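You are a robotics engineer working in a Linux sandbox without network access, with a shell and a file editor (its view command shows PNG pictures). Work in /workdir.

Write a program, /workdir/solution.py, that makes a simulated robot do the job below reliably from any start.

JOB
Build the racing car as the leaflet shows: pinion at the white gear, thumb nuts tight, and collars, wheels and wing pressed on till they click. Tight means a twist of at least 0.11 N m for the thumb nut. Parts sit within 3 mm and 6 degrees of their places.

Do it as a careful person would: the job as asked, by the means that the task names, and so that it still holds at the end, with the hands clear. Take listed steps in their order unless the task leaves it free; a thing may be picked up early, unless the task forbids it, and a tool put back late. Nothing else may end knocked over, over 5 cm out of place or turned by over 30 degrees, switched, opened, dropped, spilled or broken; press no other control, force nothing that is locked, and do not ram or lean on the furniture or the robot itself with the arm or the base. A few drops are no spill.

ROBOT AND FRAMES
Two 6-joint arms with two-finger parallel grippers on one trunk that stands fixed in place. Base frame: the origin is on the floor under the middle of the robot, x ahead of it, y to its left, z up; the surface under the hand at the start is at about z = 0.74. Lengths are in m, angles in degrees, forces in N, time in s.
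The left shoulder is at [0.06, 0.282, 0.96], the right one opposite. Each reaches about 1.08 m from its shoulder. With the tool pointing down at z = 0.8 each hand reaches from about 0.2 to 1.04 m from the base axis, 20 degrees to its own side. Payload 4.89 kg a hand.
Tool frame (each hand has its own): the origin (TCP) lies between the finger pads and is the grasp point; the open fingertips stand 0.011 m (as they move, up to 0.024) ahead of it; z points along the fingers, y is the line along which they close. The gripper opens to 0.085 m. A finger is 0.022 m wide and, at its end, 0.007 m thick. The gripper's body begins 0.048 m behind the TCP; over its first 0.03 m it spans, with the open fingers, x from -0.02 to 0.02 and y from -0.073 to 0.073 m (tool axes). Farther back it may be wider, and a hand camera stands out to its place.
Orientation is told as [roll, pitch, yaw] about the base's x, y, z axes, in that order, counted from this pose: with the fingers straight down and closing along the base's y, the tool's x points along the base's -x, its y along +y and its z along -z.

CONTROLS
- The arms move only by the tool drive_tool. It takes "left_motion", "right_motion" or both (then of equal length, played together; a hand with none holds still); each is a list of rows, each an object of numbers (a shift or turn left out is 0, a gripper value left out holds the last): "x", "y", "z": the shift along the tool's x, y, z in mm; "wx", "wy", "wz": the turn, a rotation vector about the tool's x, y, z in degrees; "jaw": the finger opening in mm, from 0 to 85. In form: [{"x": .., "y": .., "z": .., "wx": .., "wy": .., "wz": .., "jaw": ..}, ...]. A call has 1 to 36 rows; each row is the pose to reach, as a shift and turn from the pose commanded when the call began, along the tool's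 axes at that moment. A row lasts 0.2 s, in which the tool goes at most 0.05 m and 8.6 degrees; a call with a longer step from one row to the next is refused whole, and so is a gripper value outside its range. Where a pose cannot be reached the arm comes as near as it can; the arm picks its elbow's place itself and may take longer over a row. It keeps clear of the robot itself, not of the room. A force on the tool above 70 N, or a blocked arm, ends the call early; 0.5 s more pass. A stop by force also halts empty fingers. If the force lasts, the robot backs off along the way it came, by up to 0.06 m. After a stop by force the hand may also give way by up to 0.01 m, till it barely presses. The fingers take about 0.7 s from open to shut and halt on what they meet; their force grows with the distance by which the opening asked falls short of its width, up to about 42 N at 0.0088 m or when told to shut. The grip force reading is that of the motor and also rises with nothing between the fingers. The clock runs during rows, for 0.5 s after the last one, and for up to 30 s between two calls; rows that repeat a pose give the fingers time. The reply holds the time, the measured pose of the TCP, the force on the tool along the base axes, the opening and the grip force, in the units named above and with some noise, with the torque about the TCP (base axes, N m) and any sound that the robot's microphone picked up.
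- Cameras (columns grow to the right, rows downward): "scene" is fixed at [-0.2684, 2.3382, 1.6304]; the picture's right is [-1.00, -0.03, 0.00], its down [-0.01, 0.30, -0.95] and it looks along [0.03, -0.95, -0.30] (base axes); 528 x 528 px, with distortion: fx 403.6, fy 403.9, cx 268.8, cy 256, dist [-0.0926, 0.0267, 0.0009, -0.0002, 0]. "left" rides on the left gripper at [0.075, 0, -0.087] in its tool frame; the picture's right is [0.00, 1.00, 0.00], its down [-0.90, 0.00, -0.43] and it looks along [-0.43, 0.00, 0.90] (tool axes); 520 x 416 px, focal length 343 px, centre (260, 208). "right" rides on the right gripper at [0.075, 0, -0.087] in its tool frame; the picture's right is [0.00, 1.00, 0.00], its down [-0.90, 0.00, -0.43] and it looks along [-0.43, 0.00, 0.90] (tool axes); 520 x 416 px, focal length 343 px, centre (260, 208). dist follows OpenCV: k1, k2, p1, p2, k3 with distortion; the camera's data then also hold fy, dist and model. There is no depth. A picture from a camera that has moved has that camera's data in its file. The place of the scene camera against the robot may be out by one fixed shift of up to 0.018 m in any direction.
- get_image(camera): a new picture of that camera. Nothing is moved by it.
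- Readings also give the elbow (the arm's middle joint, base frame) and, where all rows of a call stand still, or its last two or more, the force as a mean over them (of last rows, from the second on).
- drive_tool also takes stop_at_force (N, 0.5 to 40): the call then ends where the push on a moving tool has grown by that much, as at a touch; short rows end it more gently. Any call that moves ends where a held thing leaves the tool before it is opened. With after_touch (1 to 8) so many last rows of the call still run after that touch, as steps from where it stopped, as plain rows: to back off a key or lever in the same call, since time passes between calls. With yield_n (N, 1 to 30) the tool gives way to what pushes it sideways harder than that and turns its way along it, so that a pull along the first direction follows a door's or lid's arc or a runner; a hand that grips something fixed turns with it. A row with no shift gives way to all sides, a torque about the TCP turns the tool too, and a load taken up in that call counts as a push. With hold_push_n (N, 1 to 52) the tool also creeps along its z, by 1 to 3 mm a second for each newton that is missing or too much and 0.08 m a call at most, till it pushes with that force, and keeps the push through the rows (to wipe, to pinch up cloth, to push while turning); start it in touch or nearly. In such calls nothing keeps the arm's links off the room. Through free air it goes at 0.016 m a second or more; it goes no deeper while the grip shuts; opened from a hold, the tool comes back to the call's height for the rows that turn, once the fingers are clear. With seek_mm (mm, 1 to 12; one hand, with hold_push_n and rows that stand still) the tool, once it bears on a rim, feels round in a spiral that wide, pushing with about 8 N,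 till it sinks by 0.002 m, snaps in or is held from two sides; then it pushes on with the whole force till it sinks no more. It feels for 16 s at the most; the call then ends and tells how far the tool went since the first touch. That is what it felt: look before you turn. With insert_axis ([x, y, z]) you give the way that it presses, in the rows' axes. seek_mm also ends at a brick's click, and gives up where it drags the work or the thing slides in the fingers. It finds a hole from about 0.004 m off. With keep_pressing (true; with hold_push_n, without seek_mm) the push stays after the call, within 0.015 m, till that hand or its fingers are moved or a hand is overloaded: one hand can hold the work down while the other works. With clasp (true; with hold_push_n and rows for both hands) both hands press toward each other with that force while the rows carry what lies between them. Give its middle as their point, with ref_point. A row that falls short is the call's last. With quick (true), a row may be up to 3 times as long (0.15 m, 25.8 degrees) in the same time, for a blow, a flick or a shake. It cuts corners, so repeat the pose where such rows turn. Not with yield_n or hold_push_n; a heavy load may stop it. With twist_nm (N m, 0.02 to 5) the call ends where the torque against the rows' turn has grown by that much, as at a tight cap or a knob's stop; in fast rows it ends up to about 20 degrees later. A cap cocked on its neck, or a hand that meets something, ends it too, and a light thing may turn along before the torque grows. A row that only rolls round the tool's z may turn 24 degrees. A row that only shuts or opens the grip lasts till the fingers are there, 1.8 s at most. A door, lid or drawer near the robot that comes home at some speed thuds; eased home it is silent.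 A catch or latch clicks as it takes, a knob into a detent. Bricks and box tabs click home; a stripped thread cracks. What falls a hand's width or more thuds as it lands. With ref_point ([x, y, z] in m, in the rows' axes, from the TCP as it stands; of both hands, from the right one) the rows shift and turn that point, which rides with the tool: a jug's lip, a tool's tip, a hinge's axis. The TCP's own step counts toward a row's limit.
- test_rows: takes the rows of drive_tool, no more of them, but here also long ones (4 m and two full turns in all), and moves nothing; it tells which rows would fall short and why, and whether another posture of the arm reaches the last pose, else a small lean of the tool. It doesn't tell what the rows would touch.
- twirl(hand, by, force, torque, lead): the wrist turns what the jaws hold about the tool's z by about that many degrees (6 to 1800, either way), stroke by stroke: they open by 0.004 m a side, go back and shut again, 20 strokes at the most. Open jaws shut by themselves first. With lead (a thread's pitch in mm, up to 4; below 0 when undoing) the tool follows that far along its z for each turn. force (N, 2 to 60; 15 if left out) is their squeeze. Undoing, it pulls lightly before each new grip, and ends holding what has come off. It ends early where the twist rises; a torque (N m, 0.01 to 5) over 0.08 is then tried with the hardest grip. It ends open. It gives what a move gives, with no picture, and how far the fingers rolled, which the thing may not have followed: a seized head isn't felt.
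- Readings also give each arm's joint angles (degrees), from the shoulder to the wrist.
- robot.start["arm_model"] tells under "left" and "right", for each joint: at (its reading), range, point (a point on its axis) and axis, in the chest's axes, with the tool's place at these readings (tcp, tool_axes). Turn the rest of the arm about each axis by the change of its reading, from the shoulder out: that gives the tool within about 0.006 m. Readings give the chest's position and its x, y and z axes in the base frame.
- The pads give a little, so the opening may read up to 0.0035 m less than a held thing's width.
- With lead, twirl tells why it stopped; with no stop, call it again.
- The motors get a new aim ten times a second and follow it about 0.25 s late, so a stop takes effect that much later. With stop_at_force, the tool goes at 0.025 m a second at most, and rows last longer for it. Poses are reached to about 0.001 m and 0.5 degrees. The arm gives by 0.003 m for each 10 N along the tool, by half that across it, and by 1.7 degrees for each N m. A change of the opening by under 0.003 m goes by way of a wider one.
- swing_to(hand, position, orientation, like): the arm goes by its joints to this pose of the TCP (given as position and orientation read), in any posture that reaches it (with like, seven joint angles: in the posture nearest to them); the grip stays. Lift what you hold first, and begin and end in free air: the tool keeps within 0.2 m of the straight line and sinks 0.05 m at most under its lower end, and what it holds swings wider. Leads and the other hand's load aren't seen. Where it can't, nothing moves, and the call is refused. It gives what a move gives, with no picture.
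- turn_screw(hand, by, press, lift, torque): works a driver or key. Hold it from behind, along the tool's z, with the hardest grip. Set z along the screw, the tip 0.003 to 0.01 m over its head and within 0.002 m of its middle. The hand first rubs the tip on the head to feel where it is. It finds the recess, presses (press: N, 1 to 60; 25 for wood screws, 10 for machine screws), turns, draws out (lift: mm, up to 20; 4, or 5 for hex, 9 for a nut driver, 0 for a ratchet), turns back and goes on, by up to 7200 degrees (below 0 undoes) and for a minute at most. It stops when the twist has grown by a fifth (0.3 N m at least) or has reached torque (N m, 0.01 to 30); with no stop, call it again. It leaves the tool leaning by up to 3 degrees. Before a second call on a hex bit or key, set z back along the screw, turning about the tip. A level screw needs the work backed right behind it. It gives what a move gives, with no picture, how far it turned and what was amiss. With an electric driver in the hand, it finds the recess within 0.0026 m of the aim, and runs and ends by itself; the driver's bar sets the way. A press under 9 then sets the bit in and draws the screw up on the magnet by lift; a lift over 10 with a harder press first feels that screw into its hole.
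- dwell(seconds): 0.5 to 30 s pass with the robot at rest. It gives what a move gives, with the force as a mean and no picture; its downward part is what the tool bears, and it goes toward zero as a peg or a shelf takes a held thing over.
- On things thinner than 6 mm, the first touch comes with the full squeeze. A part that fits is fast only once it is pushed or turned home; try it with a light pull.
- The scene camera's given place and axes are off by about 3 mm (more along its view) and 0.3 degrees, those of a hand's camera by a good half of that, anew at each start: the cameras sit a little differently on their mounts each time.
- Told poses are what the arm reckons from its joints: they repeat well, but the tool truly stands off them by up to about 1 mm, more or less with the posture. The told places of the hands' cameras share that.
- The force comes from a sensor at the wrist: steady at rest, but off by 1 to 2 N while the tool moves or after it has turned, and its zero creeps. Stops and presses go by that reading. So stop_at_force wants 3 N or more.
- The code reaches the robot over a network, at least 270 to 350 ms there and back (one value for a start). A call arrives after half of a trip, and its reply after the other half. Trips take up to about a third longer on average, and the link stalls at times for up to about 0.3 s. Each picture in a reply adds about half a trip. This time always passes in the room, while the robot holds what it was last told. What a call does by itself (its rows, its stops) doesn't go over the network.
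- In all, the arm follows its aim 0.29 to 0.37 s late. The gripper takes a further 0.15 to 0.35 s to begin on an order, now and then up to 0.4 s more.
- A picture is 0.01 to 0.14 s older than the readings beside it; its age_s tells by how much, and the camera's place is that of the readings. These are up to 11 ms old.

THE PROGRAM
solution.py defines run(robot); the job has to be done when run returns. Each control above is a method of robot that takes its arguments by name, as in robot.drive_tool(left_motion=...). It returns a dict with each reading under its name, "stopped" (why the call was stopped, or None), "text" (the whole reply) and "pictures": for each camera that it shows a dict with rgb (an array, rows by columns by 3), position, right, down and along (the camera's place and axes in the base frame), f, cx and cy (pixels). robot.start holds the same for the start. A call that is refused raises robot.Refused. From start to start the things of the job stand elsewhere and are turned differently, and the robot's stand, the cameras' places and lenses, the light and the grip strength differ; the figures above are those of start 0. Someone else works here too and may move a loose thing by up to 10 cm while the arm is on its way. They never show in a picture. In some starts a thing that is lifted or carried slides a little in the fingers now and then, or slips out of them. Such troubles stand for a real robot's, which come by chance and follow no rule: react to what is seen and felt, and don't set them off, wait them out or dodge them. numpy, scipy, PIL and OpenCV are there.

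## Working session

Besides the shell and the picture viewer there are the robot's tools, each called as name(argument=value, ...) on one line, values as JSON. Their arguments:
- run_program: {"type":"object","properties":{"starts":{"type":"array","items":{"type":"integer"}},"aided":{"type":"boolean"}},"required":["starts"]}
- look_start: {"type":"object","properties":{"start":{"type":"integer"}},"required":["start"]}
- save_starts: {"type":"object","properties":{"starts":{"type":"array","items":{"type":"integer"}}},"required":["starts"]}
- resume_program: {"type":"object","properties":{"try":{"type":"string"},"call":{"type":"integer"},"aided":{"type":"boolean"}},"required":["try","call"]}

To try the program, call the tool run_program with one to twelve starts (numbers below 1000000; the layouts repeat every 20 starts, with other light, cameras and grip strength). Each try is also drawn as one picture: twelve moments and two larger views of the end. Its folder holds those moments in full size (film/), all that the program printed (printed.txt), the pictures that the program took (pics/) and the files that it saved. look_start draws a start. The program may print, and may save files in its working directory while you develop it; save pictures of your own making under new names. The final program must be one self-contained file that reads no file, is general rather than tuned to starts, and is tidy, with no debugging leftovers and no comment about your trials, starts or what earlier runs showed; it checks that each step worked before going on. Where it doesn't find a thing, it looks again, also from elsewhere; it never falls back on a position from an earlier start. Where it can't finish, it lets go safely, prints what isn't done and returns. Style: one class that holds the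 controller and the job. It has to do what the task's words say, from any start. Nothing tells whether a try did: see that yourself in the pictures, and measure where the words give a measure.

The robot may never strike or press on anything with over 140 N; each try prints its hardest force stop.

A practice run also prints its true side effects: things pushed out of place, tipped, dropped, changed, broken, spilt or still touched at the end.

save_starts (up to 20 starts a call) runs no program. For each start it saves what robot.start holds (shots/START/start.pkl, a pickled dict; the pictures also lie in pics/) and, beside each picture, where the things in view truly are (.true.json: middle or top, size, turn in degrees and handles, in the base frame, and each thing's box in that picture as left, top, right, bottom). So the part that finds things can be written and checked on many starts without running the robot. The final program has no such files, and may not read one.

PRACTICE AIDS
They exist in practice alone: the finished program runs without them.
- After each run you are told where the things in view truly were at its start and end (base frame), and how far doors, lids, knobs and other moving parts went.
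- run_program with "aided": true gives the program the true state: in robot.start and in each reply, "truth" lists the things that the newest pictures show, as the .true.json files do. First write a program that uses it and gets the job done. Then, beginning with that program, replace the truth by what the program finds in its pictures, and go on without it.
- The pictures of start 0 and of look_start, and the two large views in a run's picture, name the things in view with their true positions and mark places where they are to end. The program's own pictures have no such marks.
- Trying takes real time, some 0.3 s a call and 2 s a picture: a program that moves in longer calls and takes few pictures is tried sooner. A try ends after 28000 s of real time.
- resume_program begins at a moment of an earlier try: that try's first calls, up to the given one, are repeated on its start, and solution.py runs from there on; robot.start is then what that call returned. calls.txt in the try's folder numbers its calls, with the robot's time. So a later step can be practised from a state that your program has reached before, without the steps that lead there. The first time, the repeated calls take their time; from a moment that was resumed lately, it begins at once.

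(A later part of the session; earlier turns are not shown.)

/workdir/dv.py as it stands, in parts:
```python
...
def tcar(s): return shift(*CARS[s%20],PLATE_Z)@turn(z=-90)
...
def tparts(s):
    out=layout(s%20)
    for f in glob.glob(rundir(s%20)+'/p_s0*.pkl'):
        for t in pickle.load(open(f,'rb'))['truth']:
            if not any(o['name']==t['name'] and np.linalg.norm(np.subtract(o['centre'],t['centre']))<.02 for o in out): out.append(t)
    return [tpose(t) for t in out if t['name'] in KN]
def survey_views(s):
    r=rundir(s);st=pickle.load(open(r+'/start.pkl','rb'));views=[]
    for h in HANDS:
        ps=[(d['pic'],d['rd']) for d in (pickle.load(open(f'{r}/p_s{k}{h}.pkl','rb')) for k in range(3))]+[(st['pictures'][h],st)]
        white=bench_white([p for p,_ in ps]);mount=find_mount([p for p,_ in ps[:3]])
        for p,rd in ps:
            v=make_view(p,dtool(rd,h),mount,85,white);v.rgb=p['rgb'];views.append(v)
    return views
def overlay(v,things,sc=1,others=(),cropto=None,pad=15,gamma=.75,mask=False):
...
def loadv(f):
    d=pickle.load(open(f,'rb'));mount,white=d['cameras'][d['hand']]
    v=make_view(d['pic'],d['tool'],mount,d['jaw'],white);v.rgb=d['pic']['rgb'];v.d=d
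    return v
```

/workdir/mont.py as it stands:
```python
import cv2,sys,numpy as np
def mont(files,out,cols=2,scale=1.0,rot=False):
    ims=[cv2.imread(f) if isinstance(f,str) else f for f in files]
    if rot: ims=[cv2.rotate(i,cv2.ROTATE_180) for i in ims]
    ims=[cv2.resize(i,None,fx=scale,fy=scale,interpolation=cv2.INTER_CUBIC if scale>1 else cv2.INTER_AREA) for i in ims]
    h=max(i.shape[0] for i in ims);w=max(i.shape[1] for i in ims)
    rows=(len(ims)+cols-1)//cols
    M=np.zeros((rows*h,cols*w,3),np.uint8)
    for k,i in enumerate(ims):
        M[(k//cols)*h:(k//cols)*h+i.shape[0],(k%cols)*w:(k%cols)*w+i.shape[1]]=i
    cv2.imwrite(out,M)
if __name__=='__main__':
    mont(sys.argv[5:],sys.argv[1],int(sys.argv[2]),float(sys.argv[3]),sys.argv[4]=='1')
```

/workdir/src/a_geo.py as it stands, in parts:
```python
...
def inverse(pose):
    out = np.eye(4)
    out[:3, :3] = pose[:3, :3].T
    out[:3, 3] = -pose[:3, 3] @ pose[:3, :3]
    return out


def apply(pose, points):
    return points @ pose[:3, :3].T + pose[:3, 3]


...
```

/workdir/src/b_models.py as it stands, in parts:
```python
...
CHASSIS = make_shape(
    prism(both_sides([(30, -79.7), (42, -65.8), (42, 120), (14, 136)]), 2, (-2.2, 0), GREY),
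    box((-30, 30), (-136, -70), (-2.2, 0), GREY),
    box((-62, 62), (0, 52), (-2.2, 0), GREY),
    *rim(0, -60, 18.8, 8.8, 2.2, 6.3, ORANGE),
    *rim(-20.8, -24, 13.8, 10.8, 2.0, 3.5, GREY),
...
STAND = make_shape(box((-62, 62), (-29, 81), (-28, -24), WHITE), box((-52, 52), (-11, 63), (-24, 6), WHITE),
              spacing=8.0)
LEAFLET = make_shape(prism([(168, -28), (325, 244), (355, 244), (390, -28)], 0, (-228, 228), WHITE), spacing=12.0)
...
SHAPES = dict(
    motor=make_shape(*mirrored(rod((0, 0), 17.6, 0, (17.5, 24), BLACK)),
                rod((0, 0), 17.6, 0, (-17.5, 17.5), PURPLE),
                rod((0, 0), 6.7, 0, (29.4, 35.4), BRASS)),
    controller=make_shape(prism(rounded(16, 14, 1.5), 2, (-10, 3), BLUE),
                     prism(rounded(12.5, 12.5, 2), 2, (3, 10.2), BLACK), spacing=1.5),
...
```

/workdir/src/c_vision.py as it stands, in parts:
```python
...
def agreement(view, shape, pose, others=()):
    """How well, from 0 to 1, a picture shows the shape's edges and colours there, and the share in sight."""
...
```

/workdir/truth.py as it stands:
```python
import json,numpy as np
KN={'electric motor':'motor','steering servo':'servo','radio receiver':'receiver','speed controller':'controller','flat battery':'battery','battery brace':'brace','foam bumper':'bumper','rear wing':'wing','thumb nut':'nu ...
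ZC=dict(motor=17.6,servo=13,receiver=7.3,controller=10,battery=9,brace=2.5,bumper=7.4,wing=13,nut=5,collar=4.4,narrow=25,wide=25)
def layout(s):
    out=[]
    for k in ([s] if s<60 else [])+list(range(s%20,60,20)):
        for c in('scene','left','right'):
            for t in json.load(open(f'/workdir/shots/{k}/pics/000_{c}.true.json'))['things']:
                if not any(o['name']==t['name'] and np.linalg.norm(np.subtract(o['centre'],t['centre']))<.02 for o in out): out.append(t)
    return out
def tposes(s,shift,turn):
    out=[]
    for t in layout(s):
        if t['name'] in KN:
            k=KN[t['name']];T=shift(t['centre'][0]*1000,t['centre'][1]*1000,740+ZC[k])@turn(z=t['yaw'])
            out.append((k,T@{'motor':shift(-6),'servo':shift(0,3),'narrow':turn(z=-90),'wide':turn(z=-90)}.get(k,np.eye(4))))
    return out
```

View /workdir/v/a.png

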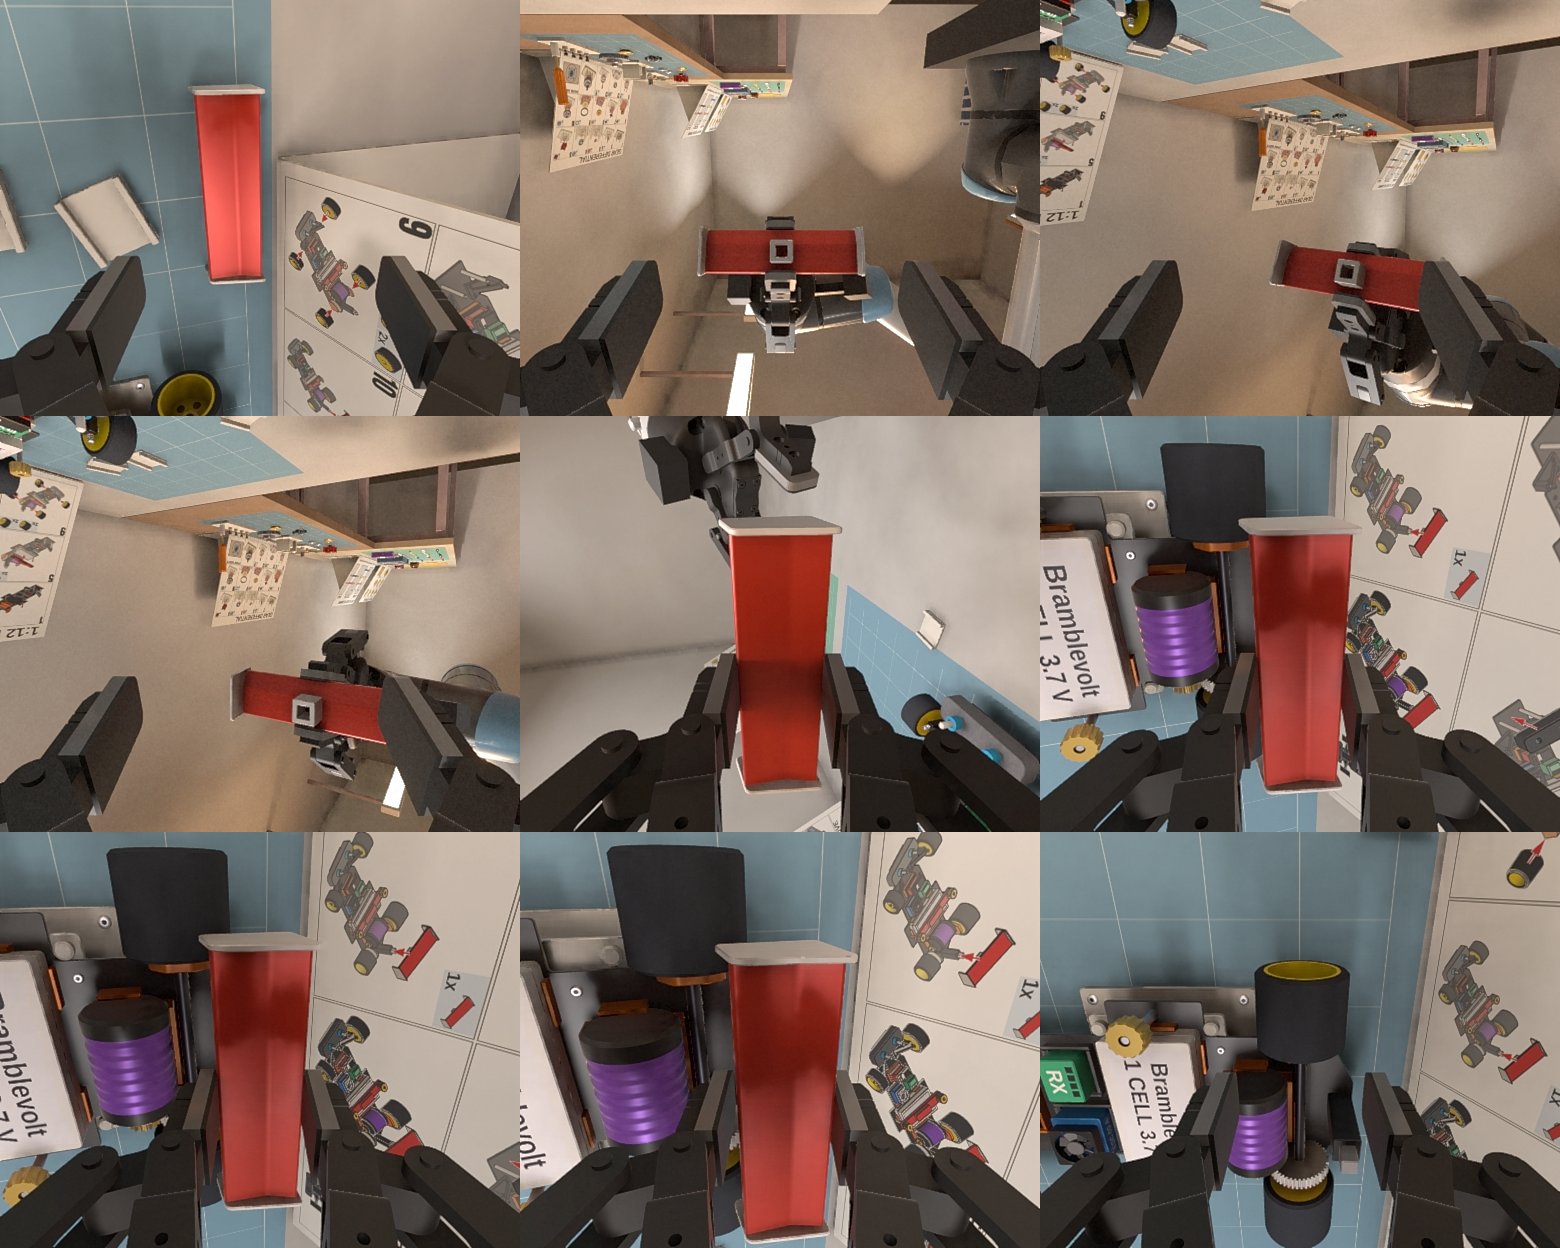

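```bash
cd /workdir && ls runs/002_start0 runs/003_start0 runs/004_start0 | head -120 | tr '\n' ' '
```

```text
runs/002_start0: calls.txt film film.png p_leaf.pkl p_leaf0.pkl p_leaf1.pkl p_leaf2.pkl p_leaf3.pkl p_leaf4.pkl p_leaf5.pkl p_obl0.pkl p_obl1.pkl p_obl2.pkl p_side0.pkl p_side1.pkl p_top.pkl p_top0.pkl p_top1.pkl p_top2.pkl pics printed.txt solution.py  runs/003_start0: calls.txt film film.png p_battery0.pkl p_battery1.pkl p_battery2.pkl p_brace0.pkl p_brace1.pkl p_brace2.pkl p_bumper0.pkl p_bumper1.pkl p_bumper2.pkl p_c_back.pkl p_c_obl0.pkl p_c_obl1.pkl p_c_obl2.pkl p_c_sideL0.pkl p_c_sideL1.pkl p_c_sideL2.pkl p_c_sideR0.pkl p_c_sideR1.pkl p_c_sideR2.pkl p_c_top.pkl p_c_top0.pkl p_c_top1.pkl p_c_topR0.pkl p_c_topR1.pkl p_c_topR2.pkl p_collar0.pkl p_collar1.pkl p_collar2.pkl p_controller0.pkl p_controller1.pkl p_controller2.pkl p_leaf0.pkl p_leaf1.pkl p_leaf2.pkl p_leaf3.pkl p_leaf4.pkl p_motor0.pkl p_motor1.pkl p_motor2.pkl p_narrow0.pkl p_narrow1.pkl p_narrow2.pkl p_nut0.pkl p_nut1.pkl p_nut2.pkl p_receiver0.pkl p_receiver1.pkl p_receiver2.pkl p_servo0.pkl p_servo1.pkl p_servo2.pkl p_wide0.pkl p_wide1.pkl p_wide2.pkl p_wing0.pkl p_wing1.pkl p_wing2.pkl pics printed.txt solution.py  runs/004_start0: calls.txt film film.png p_f0.pkl p_f12.pkl p_f25.pkl p_f40.pkl p_f55.pkl p_f70.pkl p_f85.pkl p_g0.pkl p_g20.pkl p_g40.pkl p_g60.pkl p_g85.pkl p_g_far.pkl p_g_far2.pkl p_g_side.pkl p_g_side0.pkl pics printed.txt solution.py 
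```

```bash
cd /workdir && python -c "
from dv import *
ims=[pickle.load(open(f,'rb'))['pic']['rgb'][:,:,::-1].copy() for f in ['runs/002_start0/p_leaf.pkl']+[f'runs/003_start0/p_leaf{k}.pkl' for k in range(5)]]
mont(ims,'v/a.png',3,1.25,True)
"
```

```text
(no output)
```

View /workdir/v/a.png

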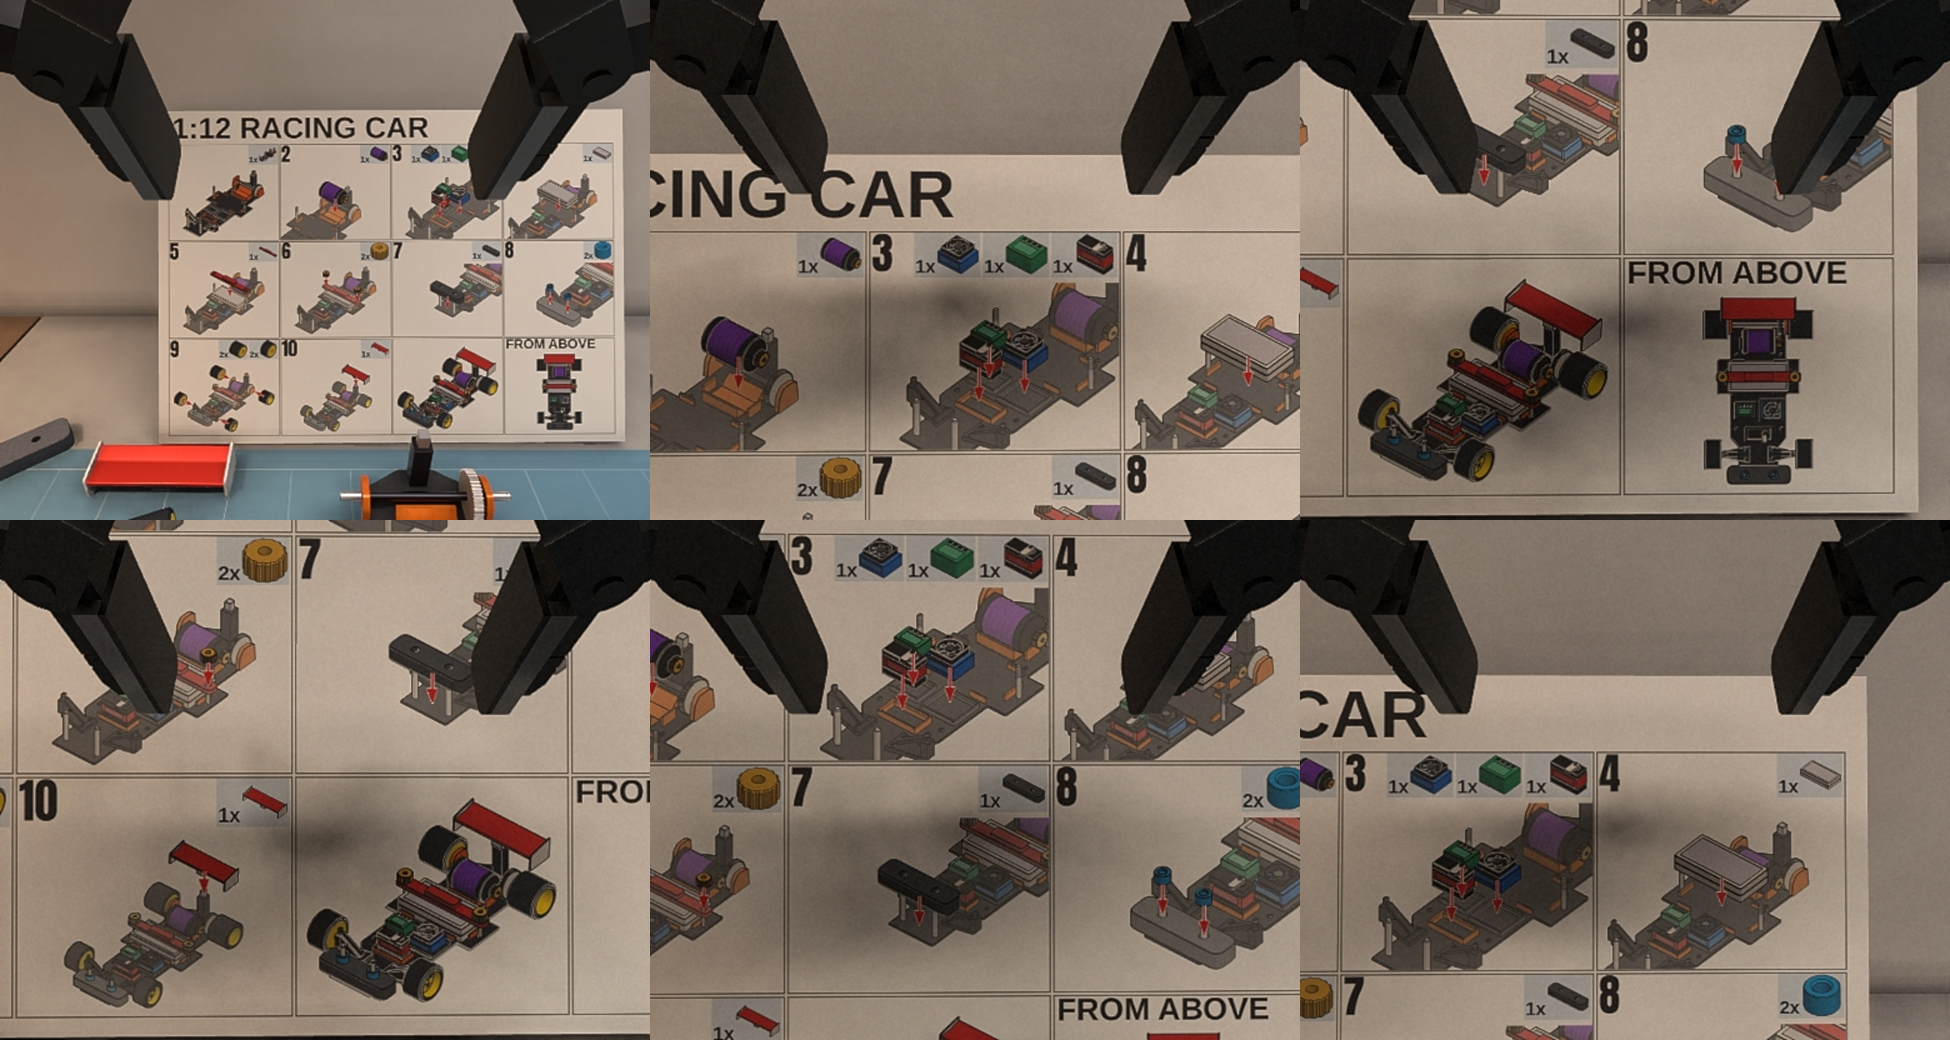

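```bash
cd /workdir && sed -n '/== motor/,/== receiver/p' runs/009_start0/printed.txt | grep -v '^[a-z]' | cut -c1-230; sed -n '/== collar/,/== narrow/p' runs/009_start0/printed.txt | grep -v '^[a-z]'| cut -c1-230 | head -32; python -c "
from dv import *
ims=[overlay(loadv(f'runs/009_start0/v{n}.pkl'),[])[60:360,110:410] for n in (194,213,232,251,200,219,238,257,'030','036','042','156')]
mont(ims,'v/a.png',4,1.3)
"
```

```text
== motor
   #15 t=28.5 drive l 14  p=[-307.9   29.4   78.3] F=[-0.1, 1.3, 0.0] M=[-0.2, 0.02, 0.0] w=85.2 g=0.0 
   #16 photo left
  close [-0.08  0.64  0.   -0.    0.   -0.17] (np.float64(0.6023636816729168), np.float64(1.0))
   #17 t=31.1 drive l 5  p=[-309.9   28.    33.6] F=[0.2, 1.1, 0.3] M=[-0.17, 0.05, -0.01] w=49.2 g=0.1 
   #18 t=33.5 drive l 7 {'stop_at_force': 8} p=[-309.1   30.8    8.8] F=[0.4, -0.1, -0.1] M=[0.0, 0.07, 0.01] w=49.2 g=0.1 
   #19 t=35.6 drive l 2  p=[-309.1   30.7    8.8] F=[-0.1, 0.3, 0.0] M=[-0.05, -0.02, 0.01] w=35.6 g=41.4 
   #20 t=37.4 drive l 4  p=[-308.2   30.4   38.5] F=[0.1, 0.0, -1.9] M=[0.0, 0.02, -0.02] w=35.6 g=42.1 
   #21 t=41.0 drive l 13  p=[-0.1 77.5 57.9] F=[0.7, 0.2, -1.7] M=[-0.03, 0.12, 0.01] w=35.6 g=42.1 
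   #22 photo left
  inhand [1.13 0.05 0.22] [0.   0.46 0.01] (np.float64(0.5246147439150809), np.float64(0.8557213930348259)) car [726.01 -40.11 767.85] [-0.01  0.   -0.06] (np.float64(0.567862953133181), np.float64(0.3902809415337889))
   #23 t=43.5 drive l 4 {'stop_at_force': 5} p=[-0.8 77.4 52.2] F=[0.1, 0.3, -1.6] M=[-0.03, 0.03, -0.01] w=35.6 g=42.2 
   #24 t=48.5 drive l 22 {'stop_at_force': 4} p=[-1.1 77.9 39.6] F=[0.6, -0.7, -0.2] M=[0.08, 0.07, 0.01] w=35.6 g=42.1 {'stopped': "stopped in row 21 (left hand): the force on the tool changed by as much as was asked; the command
  left 0.84
   #25 t=50.1 drive l 2  p=[-1.  77.9 39.6] F=[0.6, -0.5, -0.3] M=[0.08, 0.07, 0.0] w=39.6 g=0.1 
   #26 t=52.3 drive l 6  p=[-0.6 71.4 89.5] F=[-0.1, 0.0, 0.3] M=[0.0, -0.01, -0.02] w=39.6 g=0.1 
   #27 photo left
  seated [-0.11  0.7   0.13  0.05  0.34 -0.2 ] (np.float64(0.5160970687297165), np.float64(0.9702970297029703))
   TRUE motor [ 3.7 80.2 18.4] -90.0 3 [ 1.3 38.3] 
== controller
   #28 t=57.7 drive l 19  p=[-509.5 -345.6  272.4] F=[-1.3, -1.5, -0.1] M=[0.25, -0.24, -0.01] w=85.2 g=0.1 
   #29 t=61.6 drive r 14  p=[  72.6 -223.6   70.9] F=[0.2, 0.1, -1.0] M=[-0.03, 0.06, 0.01] w=85.2 g=0.0 
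   #30 photo right
  close [ 0.07 -0.63  0.    0.    0.   -0.32] (np.float64(0.5707120876171768), np.float64(1.0))
   #31 t=64.2 drive r 5  p=[  72.8 -223.8   25. ] F=[0.7, 0.0, -0.8] M=[-0.02, 0.13, 0.01] w=46.0 g=0.1 
   #32 t=66.4 drive r 6 {'stop_at_force': 8} p=[  72.3 -223.4    1.1] F=[-0.6, -0.4, 0.3] M=[0.07, -0.06, 0.0] w=46.0 g=0.0 
   #33 t=68.5 drive r 2  p=[  72.3 -223.4    1.2] F=[-0.4, -0.3, 0.2] M=[0.04, -0.04, 0.01] w=32.0 g=42.4 
   #34 t=70.3 drive r 4  p=[  72.7 -223.4   30.4] F=[-0.5, -0.2, -0.9] M=[0.03, -0.07, -0.01] w=32.0 g=41.7 
   #35 t=74.3 drive r 15  p=[ 20.5 -23.9  40.3] F=[-0.3, -0.3, 0.7] M=[0.05, -0.08, 0.0] w=32.0 g=42.1 
   #36 photo right
  inhand [ 0.52 -0.09  0.02] [ 0.    0.07 -0.  ] (np.float64(0.2317779607818197), np.float64(0.7641509433962265)) car [725.93 -39.51 768.58] [-0.   -0.    0.21] (np.float64(0.5135569509509464), np.float64(0.4184661206254654))
   #37 t=76.5 drive r 3 {'stop_at_force': 5} p=[ 20.2 -23.8  35.7] F=[-0.1, 0.9, 1.0] M=[0.04, -0.05, 0.02] w=32.0 g=42.3 
   #38 t=78.4 drive r 13 {'stop_at_force': 4} p=[ 20.3 -23.2  33.3] F=[0.1, -0.4, 0.9] M=[0.07, -0.05, 0.02] w=32.0 g=42.2 {'stopped': "stopped in row 5 (right hand): the force on the tool changed by as much as was asked; the comm
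  left 4.17
   #39 t=96.1 drive r 4 {'hold_push_n': 10, 'seek_mm': 3} p=[ 20.2 -23.2  33.4] F=[3.6, 2.8, 6.4] M=[-0.01, -0.2, -0.22] w=32.0 g=41.7 {'the right tool went since the first touch': [-0.0001, 0.0, 0.0003]}
  seek left 4.27 time_s: 96.1
   #40 t=98.3 drive r 2  p=[ 20.1 -23.2  33.5] F=[-0.2, 0.3, 0.1] M=[-0.04, -0.05, -0.02] w=36.8 g=0.1 
   #41 t=100.6 drive r 6  p=[ 22.3 -24.1  79. ] F=[0.2, 0.2, -1.0] M=[-0.02, 0.03, 0.01] w=36.8 g=0.0 
   #42 photo right
  seated [-1.07  0.18  0.07  0.48 -0.29  0.56] (np.float64(0.513720032169152), np.float64(0.8726415094339622))
   TRUE controller [ 19.8 -23.8   9.4] 91.0 0 [-0.7 20.3] 
== receiver
== collar
   #155 t=705.9 drive l 17  p=[-256.3  -27.9   68.2] F=[2.0, 1.6, -1.2] M=[-0.27, 0.34, -0.01] w=85.2 g=0.1 
   #156 photo left
  close [-0.23  0.45 -0.   -0.    0.    0.  ] (np.float64(0.5690379249475541), np.float64(1.0))
   #157 t=708.5 drive l 5  p=[-255.5  -27.2   23.4] F=[2.4, 1.0, -1.0] M=[-0.18, 0.38, 0.0] w=27.6 g=0.0 
   #158 t=710.9 drive l 7 {'stop_at_force': 8} p=[-255.5  -26.3   -2.6] F=[-1.5, -0.3, -0.1] M=[0.06, -0.2, 0.01] w=27.6 g=0.0 
   #159 t=712.9 drive l 2  p=[-255.5  -26.3   -2.5] F=[-0.4, -0.4, 0.4] M=[0.07, -0.06, 0.01] w=14.0 g=41.4 
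   #160 t=715.0 drive l 5  p=[-255.5  -27.5   27.8] F=[-0.9, 0.4, -0.1] M=[-0.07, -0.12, -0.02] w=14.0 g=42.2 
   #161 t=718.8 drive l 14  p=[  21.8 -120.9   72.6] F=[-0.4, 0.2, 0.5] M=[-0.01, -0.06, 0.0] w=14.0 g=42.2 
   #162 photo left
  inhand [ 0.   -0.02 -0.01] [ 0.    0.09 -0.  ] (np.float64(0.23576345363361087), np.float64(0.5569620253164557)) car [725.93 -41.23 768.28] [ 0.   -0.   -0.01] (np.float64(0.43217702902634453), np.float64(0.21108580106302202))
   #163 t=721.0 drive l 3 {'stop_at_force': 5} p=[  23.4 -121.9   66.8] F=[-0.1, -0.4, -0.8] M=[0.06, -0.01, 0.0] w=14.0 g=41.8 
   #164 t=729.2 drive l 36 {'stop_at_force': 4} p=[  22.9 -121.3   39.8] F=[0.2, -0.2, 3.1] M=[0.0, -0.01, 0.0] w=14.0 g=41.7 {'heard': 'snap'}
   #165 t=730.7 drive l 2 {'stop_at_force': 4} p=[  22.8 -122.    37.7] F=[2.3, 0.2, 2.0] M=[0.0, -0.13, -0.01] w=14.0 g=42.1 
  left -3.26
   #166 photo left
   TRUE collar [  22.9 -122.8   17.4] 112.0 0 [13.3 22.3] 
   #167 t=733.8 drive l 8 {'hold_push_n': 10, 'insert_axis': [0.005185378546524332, -0.0017875170947690279, 0.9999849582028545]} p=[  22.9 -122.9   27.1] F=[-1.5, 0.9, 2.7] M=[0.04, 0.1, 0.02] w=14.0 g=41.7 {'heard': 'pop'}
  push 10 left -13.86
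   #168 t=736.5 drive l 8 {'hold_push_n': 20, 'insert_axis': [0.005185378546524332, -0.0017875170947690279, 0.9999849582028545]} p=[  23.2 -123.5   18.7] F=[-6.7, 3.5, 19.5] M=[0.19, -0.1, 0.08] w=14.0 g=41.5 
  push 20 left -22.26
   #169 t=739.1 drive l 8 {'hold_push_n': 30, 'insert_axis': [0.005185378546524332, -0.0017875170947690279, 0.9999849582028545]} p=[  23.4 -123.4   18.6] F=[-9.1, 3.0, 30.8] M=[0.22, -0.13, 0.11] w=14.0 g=42.1 
  push 30 left -22.36
   #170 t=741.7 drive l 8 {'hold_push_n': 45, 'insert_axis': [0.005185378546524332, -0.0017875170947690279, 0.9999849582028545]} p=[  23.7 -123.2   18.3] F=[-12.1, 5.4, 46.7] M=[0.3, -0.42, 0.16] w=14.0 g=41.9 
  push 45 left -22.66
   #171 t=745.0 drive l 2  p=[  23.3 -123.2   20.1] F=[1.7, 0.5, 1.9] M=[0.14, 0.06, 0.02] w=18.8 g=0.7 
   #172 t=747.3 drive l 6  p=[  22.9 -122.9   46.9] F=[-0.3, 0.5, -0.4] M=[-0.07, -0.05, -0.02] w=18.8 g=0.0 
   #173 photo left
  seated [ 1.32  0.69  0.61 -1.07 -0.5   0.02] (np.float64(0.3471243089969083), np.float64(0.7721518987341772))
   TRUE collar [  22.9 -121.8   20.4] 119.0 0 [17.3 26.3] 
== collar
   #174 t=752.5 drive l 18  p=[-509.8 -347.7  268.8] F=[1.0, -0.3, -1.3] M=[0.03, 0.15, -0.02] w=85.2 g=0.0 
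```

View /workdir/v/a.png

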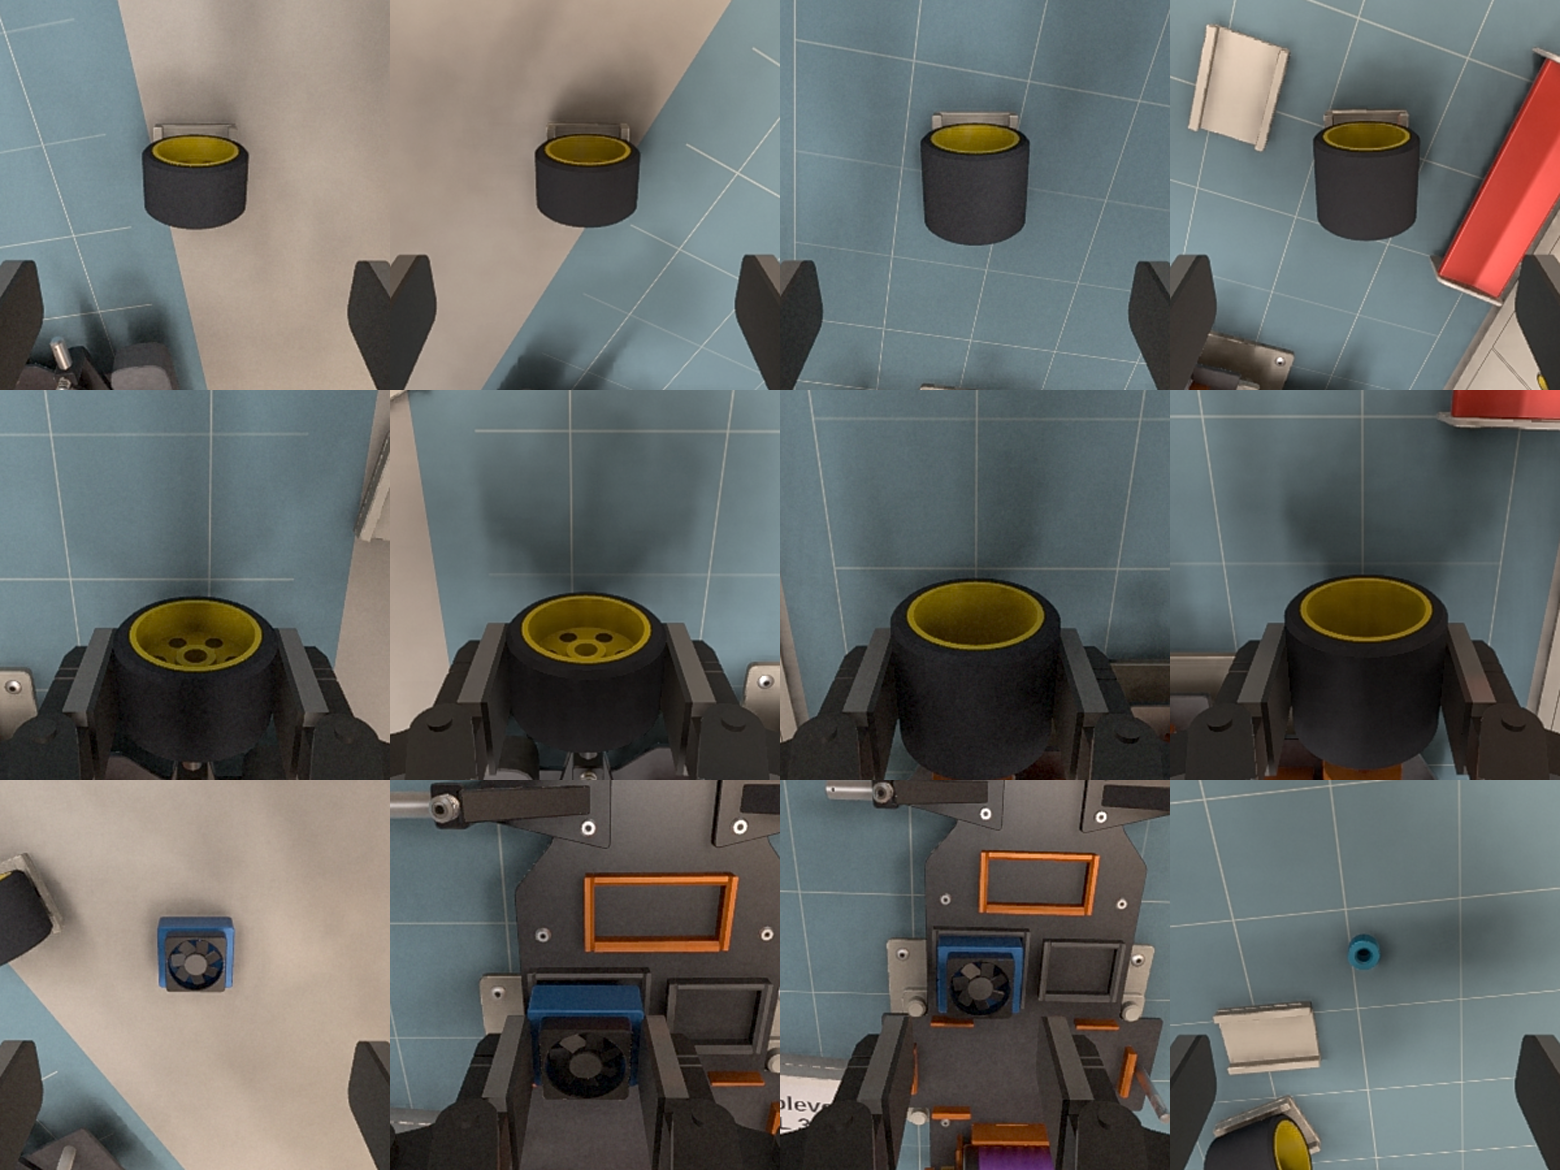

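```bash
cd /workdir && cat > t6.py <<'EOF'
from dv import *
ims=[]
for n in ('narrow0','narrow1','narrow2','wide0','wide1','wide2'):
    im=pickle.load(open(f'runs/003_start0/p_{n}.pkl','rb'))['pic']['rgb'][:,:,::-1];ims.append(cv2.resize(im[88:328,140:380],(320,320)))
for s,k in ((6,'battery'),(9,'battery'),(16,'battery'),(2,'servo'),(6,'controller'),(15,'bumper')):
    vs=survey_views(s);T=[P for kk,P in tparts(s) if kk==k][0];car=tcar(s);oth=[(CHASSIS,car),(STAND,car),(LEAFLET,car)]
    r=sorted([(agreement(v,SHAPES[k],T,oth),i) for i,v in enumerate(vs)],key=lambda x:-x[0][1])[:3]
    print(s,k,T[:3,3],np.round([x[0] for x in r],2).tolist())
    for _,i in r: ims.append(overlay(vs[i],[],3,cropto=(SHAPES[k],T),pad=35))
mont(ims,'v/a.png',6,.9)
A=np.array([apply(inverse(tcar(s)),T[:3,3]) for s in range(20) for k,T in tparts(s)]);print(A.min(0),A.max(0))
A=np.array([T[:3,3] for s in range(20) for k,T in tparts(s)]);print(A.min(0),A.max(0))
EOF
python t6.py
```

```text
6 battery [518. -52. 749.] [[0.16, 1.0], [0.41, 1.0], [0.42, 0.49]]
9 battery [ 384. -155.  749.] [[0.64, 1.0], [0.0, 0.0], [0.0, 0.0]]
16 battery [482. -91. 749.] [[0.56, 0.69], [0.24, 0.38], [0.21, 0.1]]
2 servo [407.7   90.07 753.  ] [[0.28, 1.0], [0.0, 0.0], [0.0, 0.0]]
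6 controller [634.  72. 750.] [[0.34, 0.82], [0.21, 0.79], [0.21, 0.23]]
15 bumper [613.  123.  747.4] [[0.52, 0.97], [0.5, 0.97], [0.5, 0.96]]
[-389.   -297.01  -25.2 ] [408.  279.   -2.7]
[ 354.  -498.   742.5] [1005.    486.92  765.  ]
```

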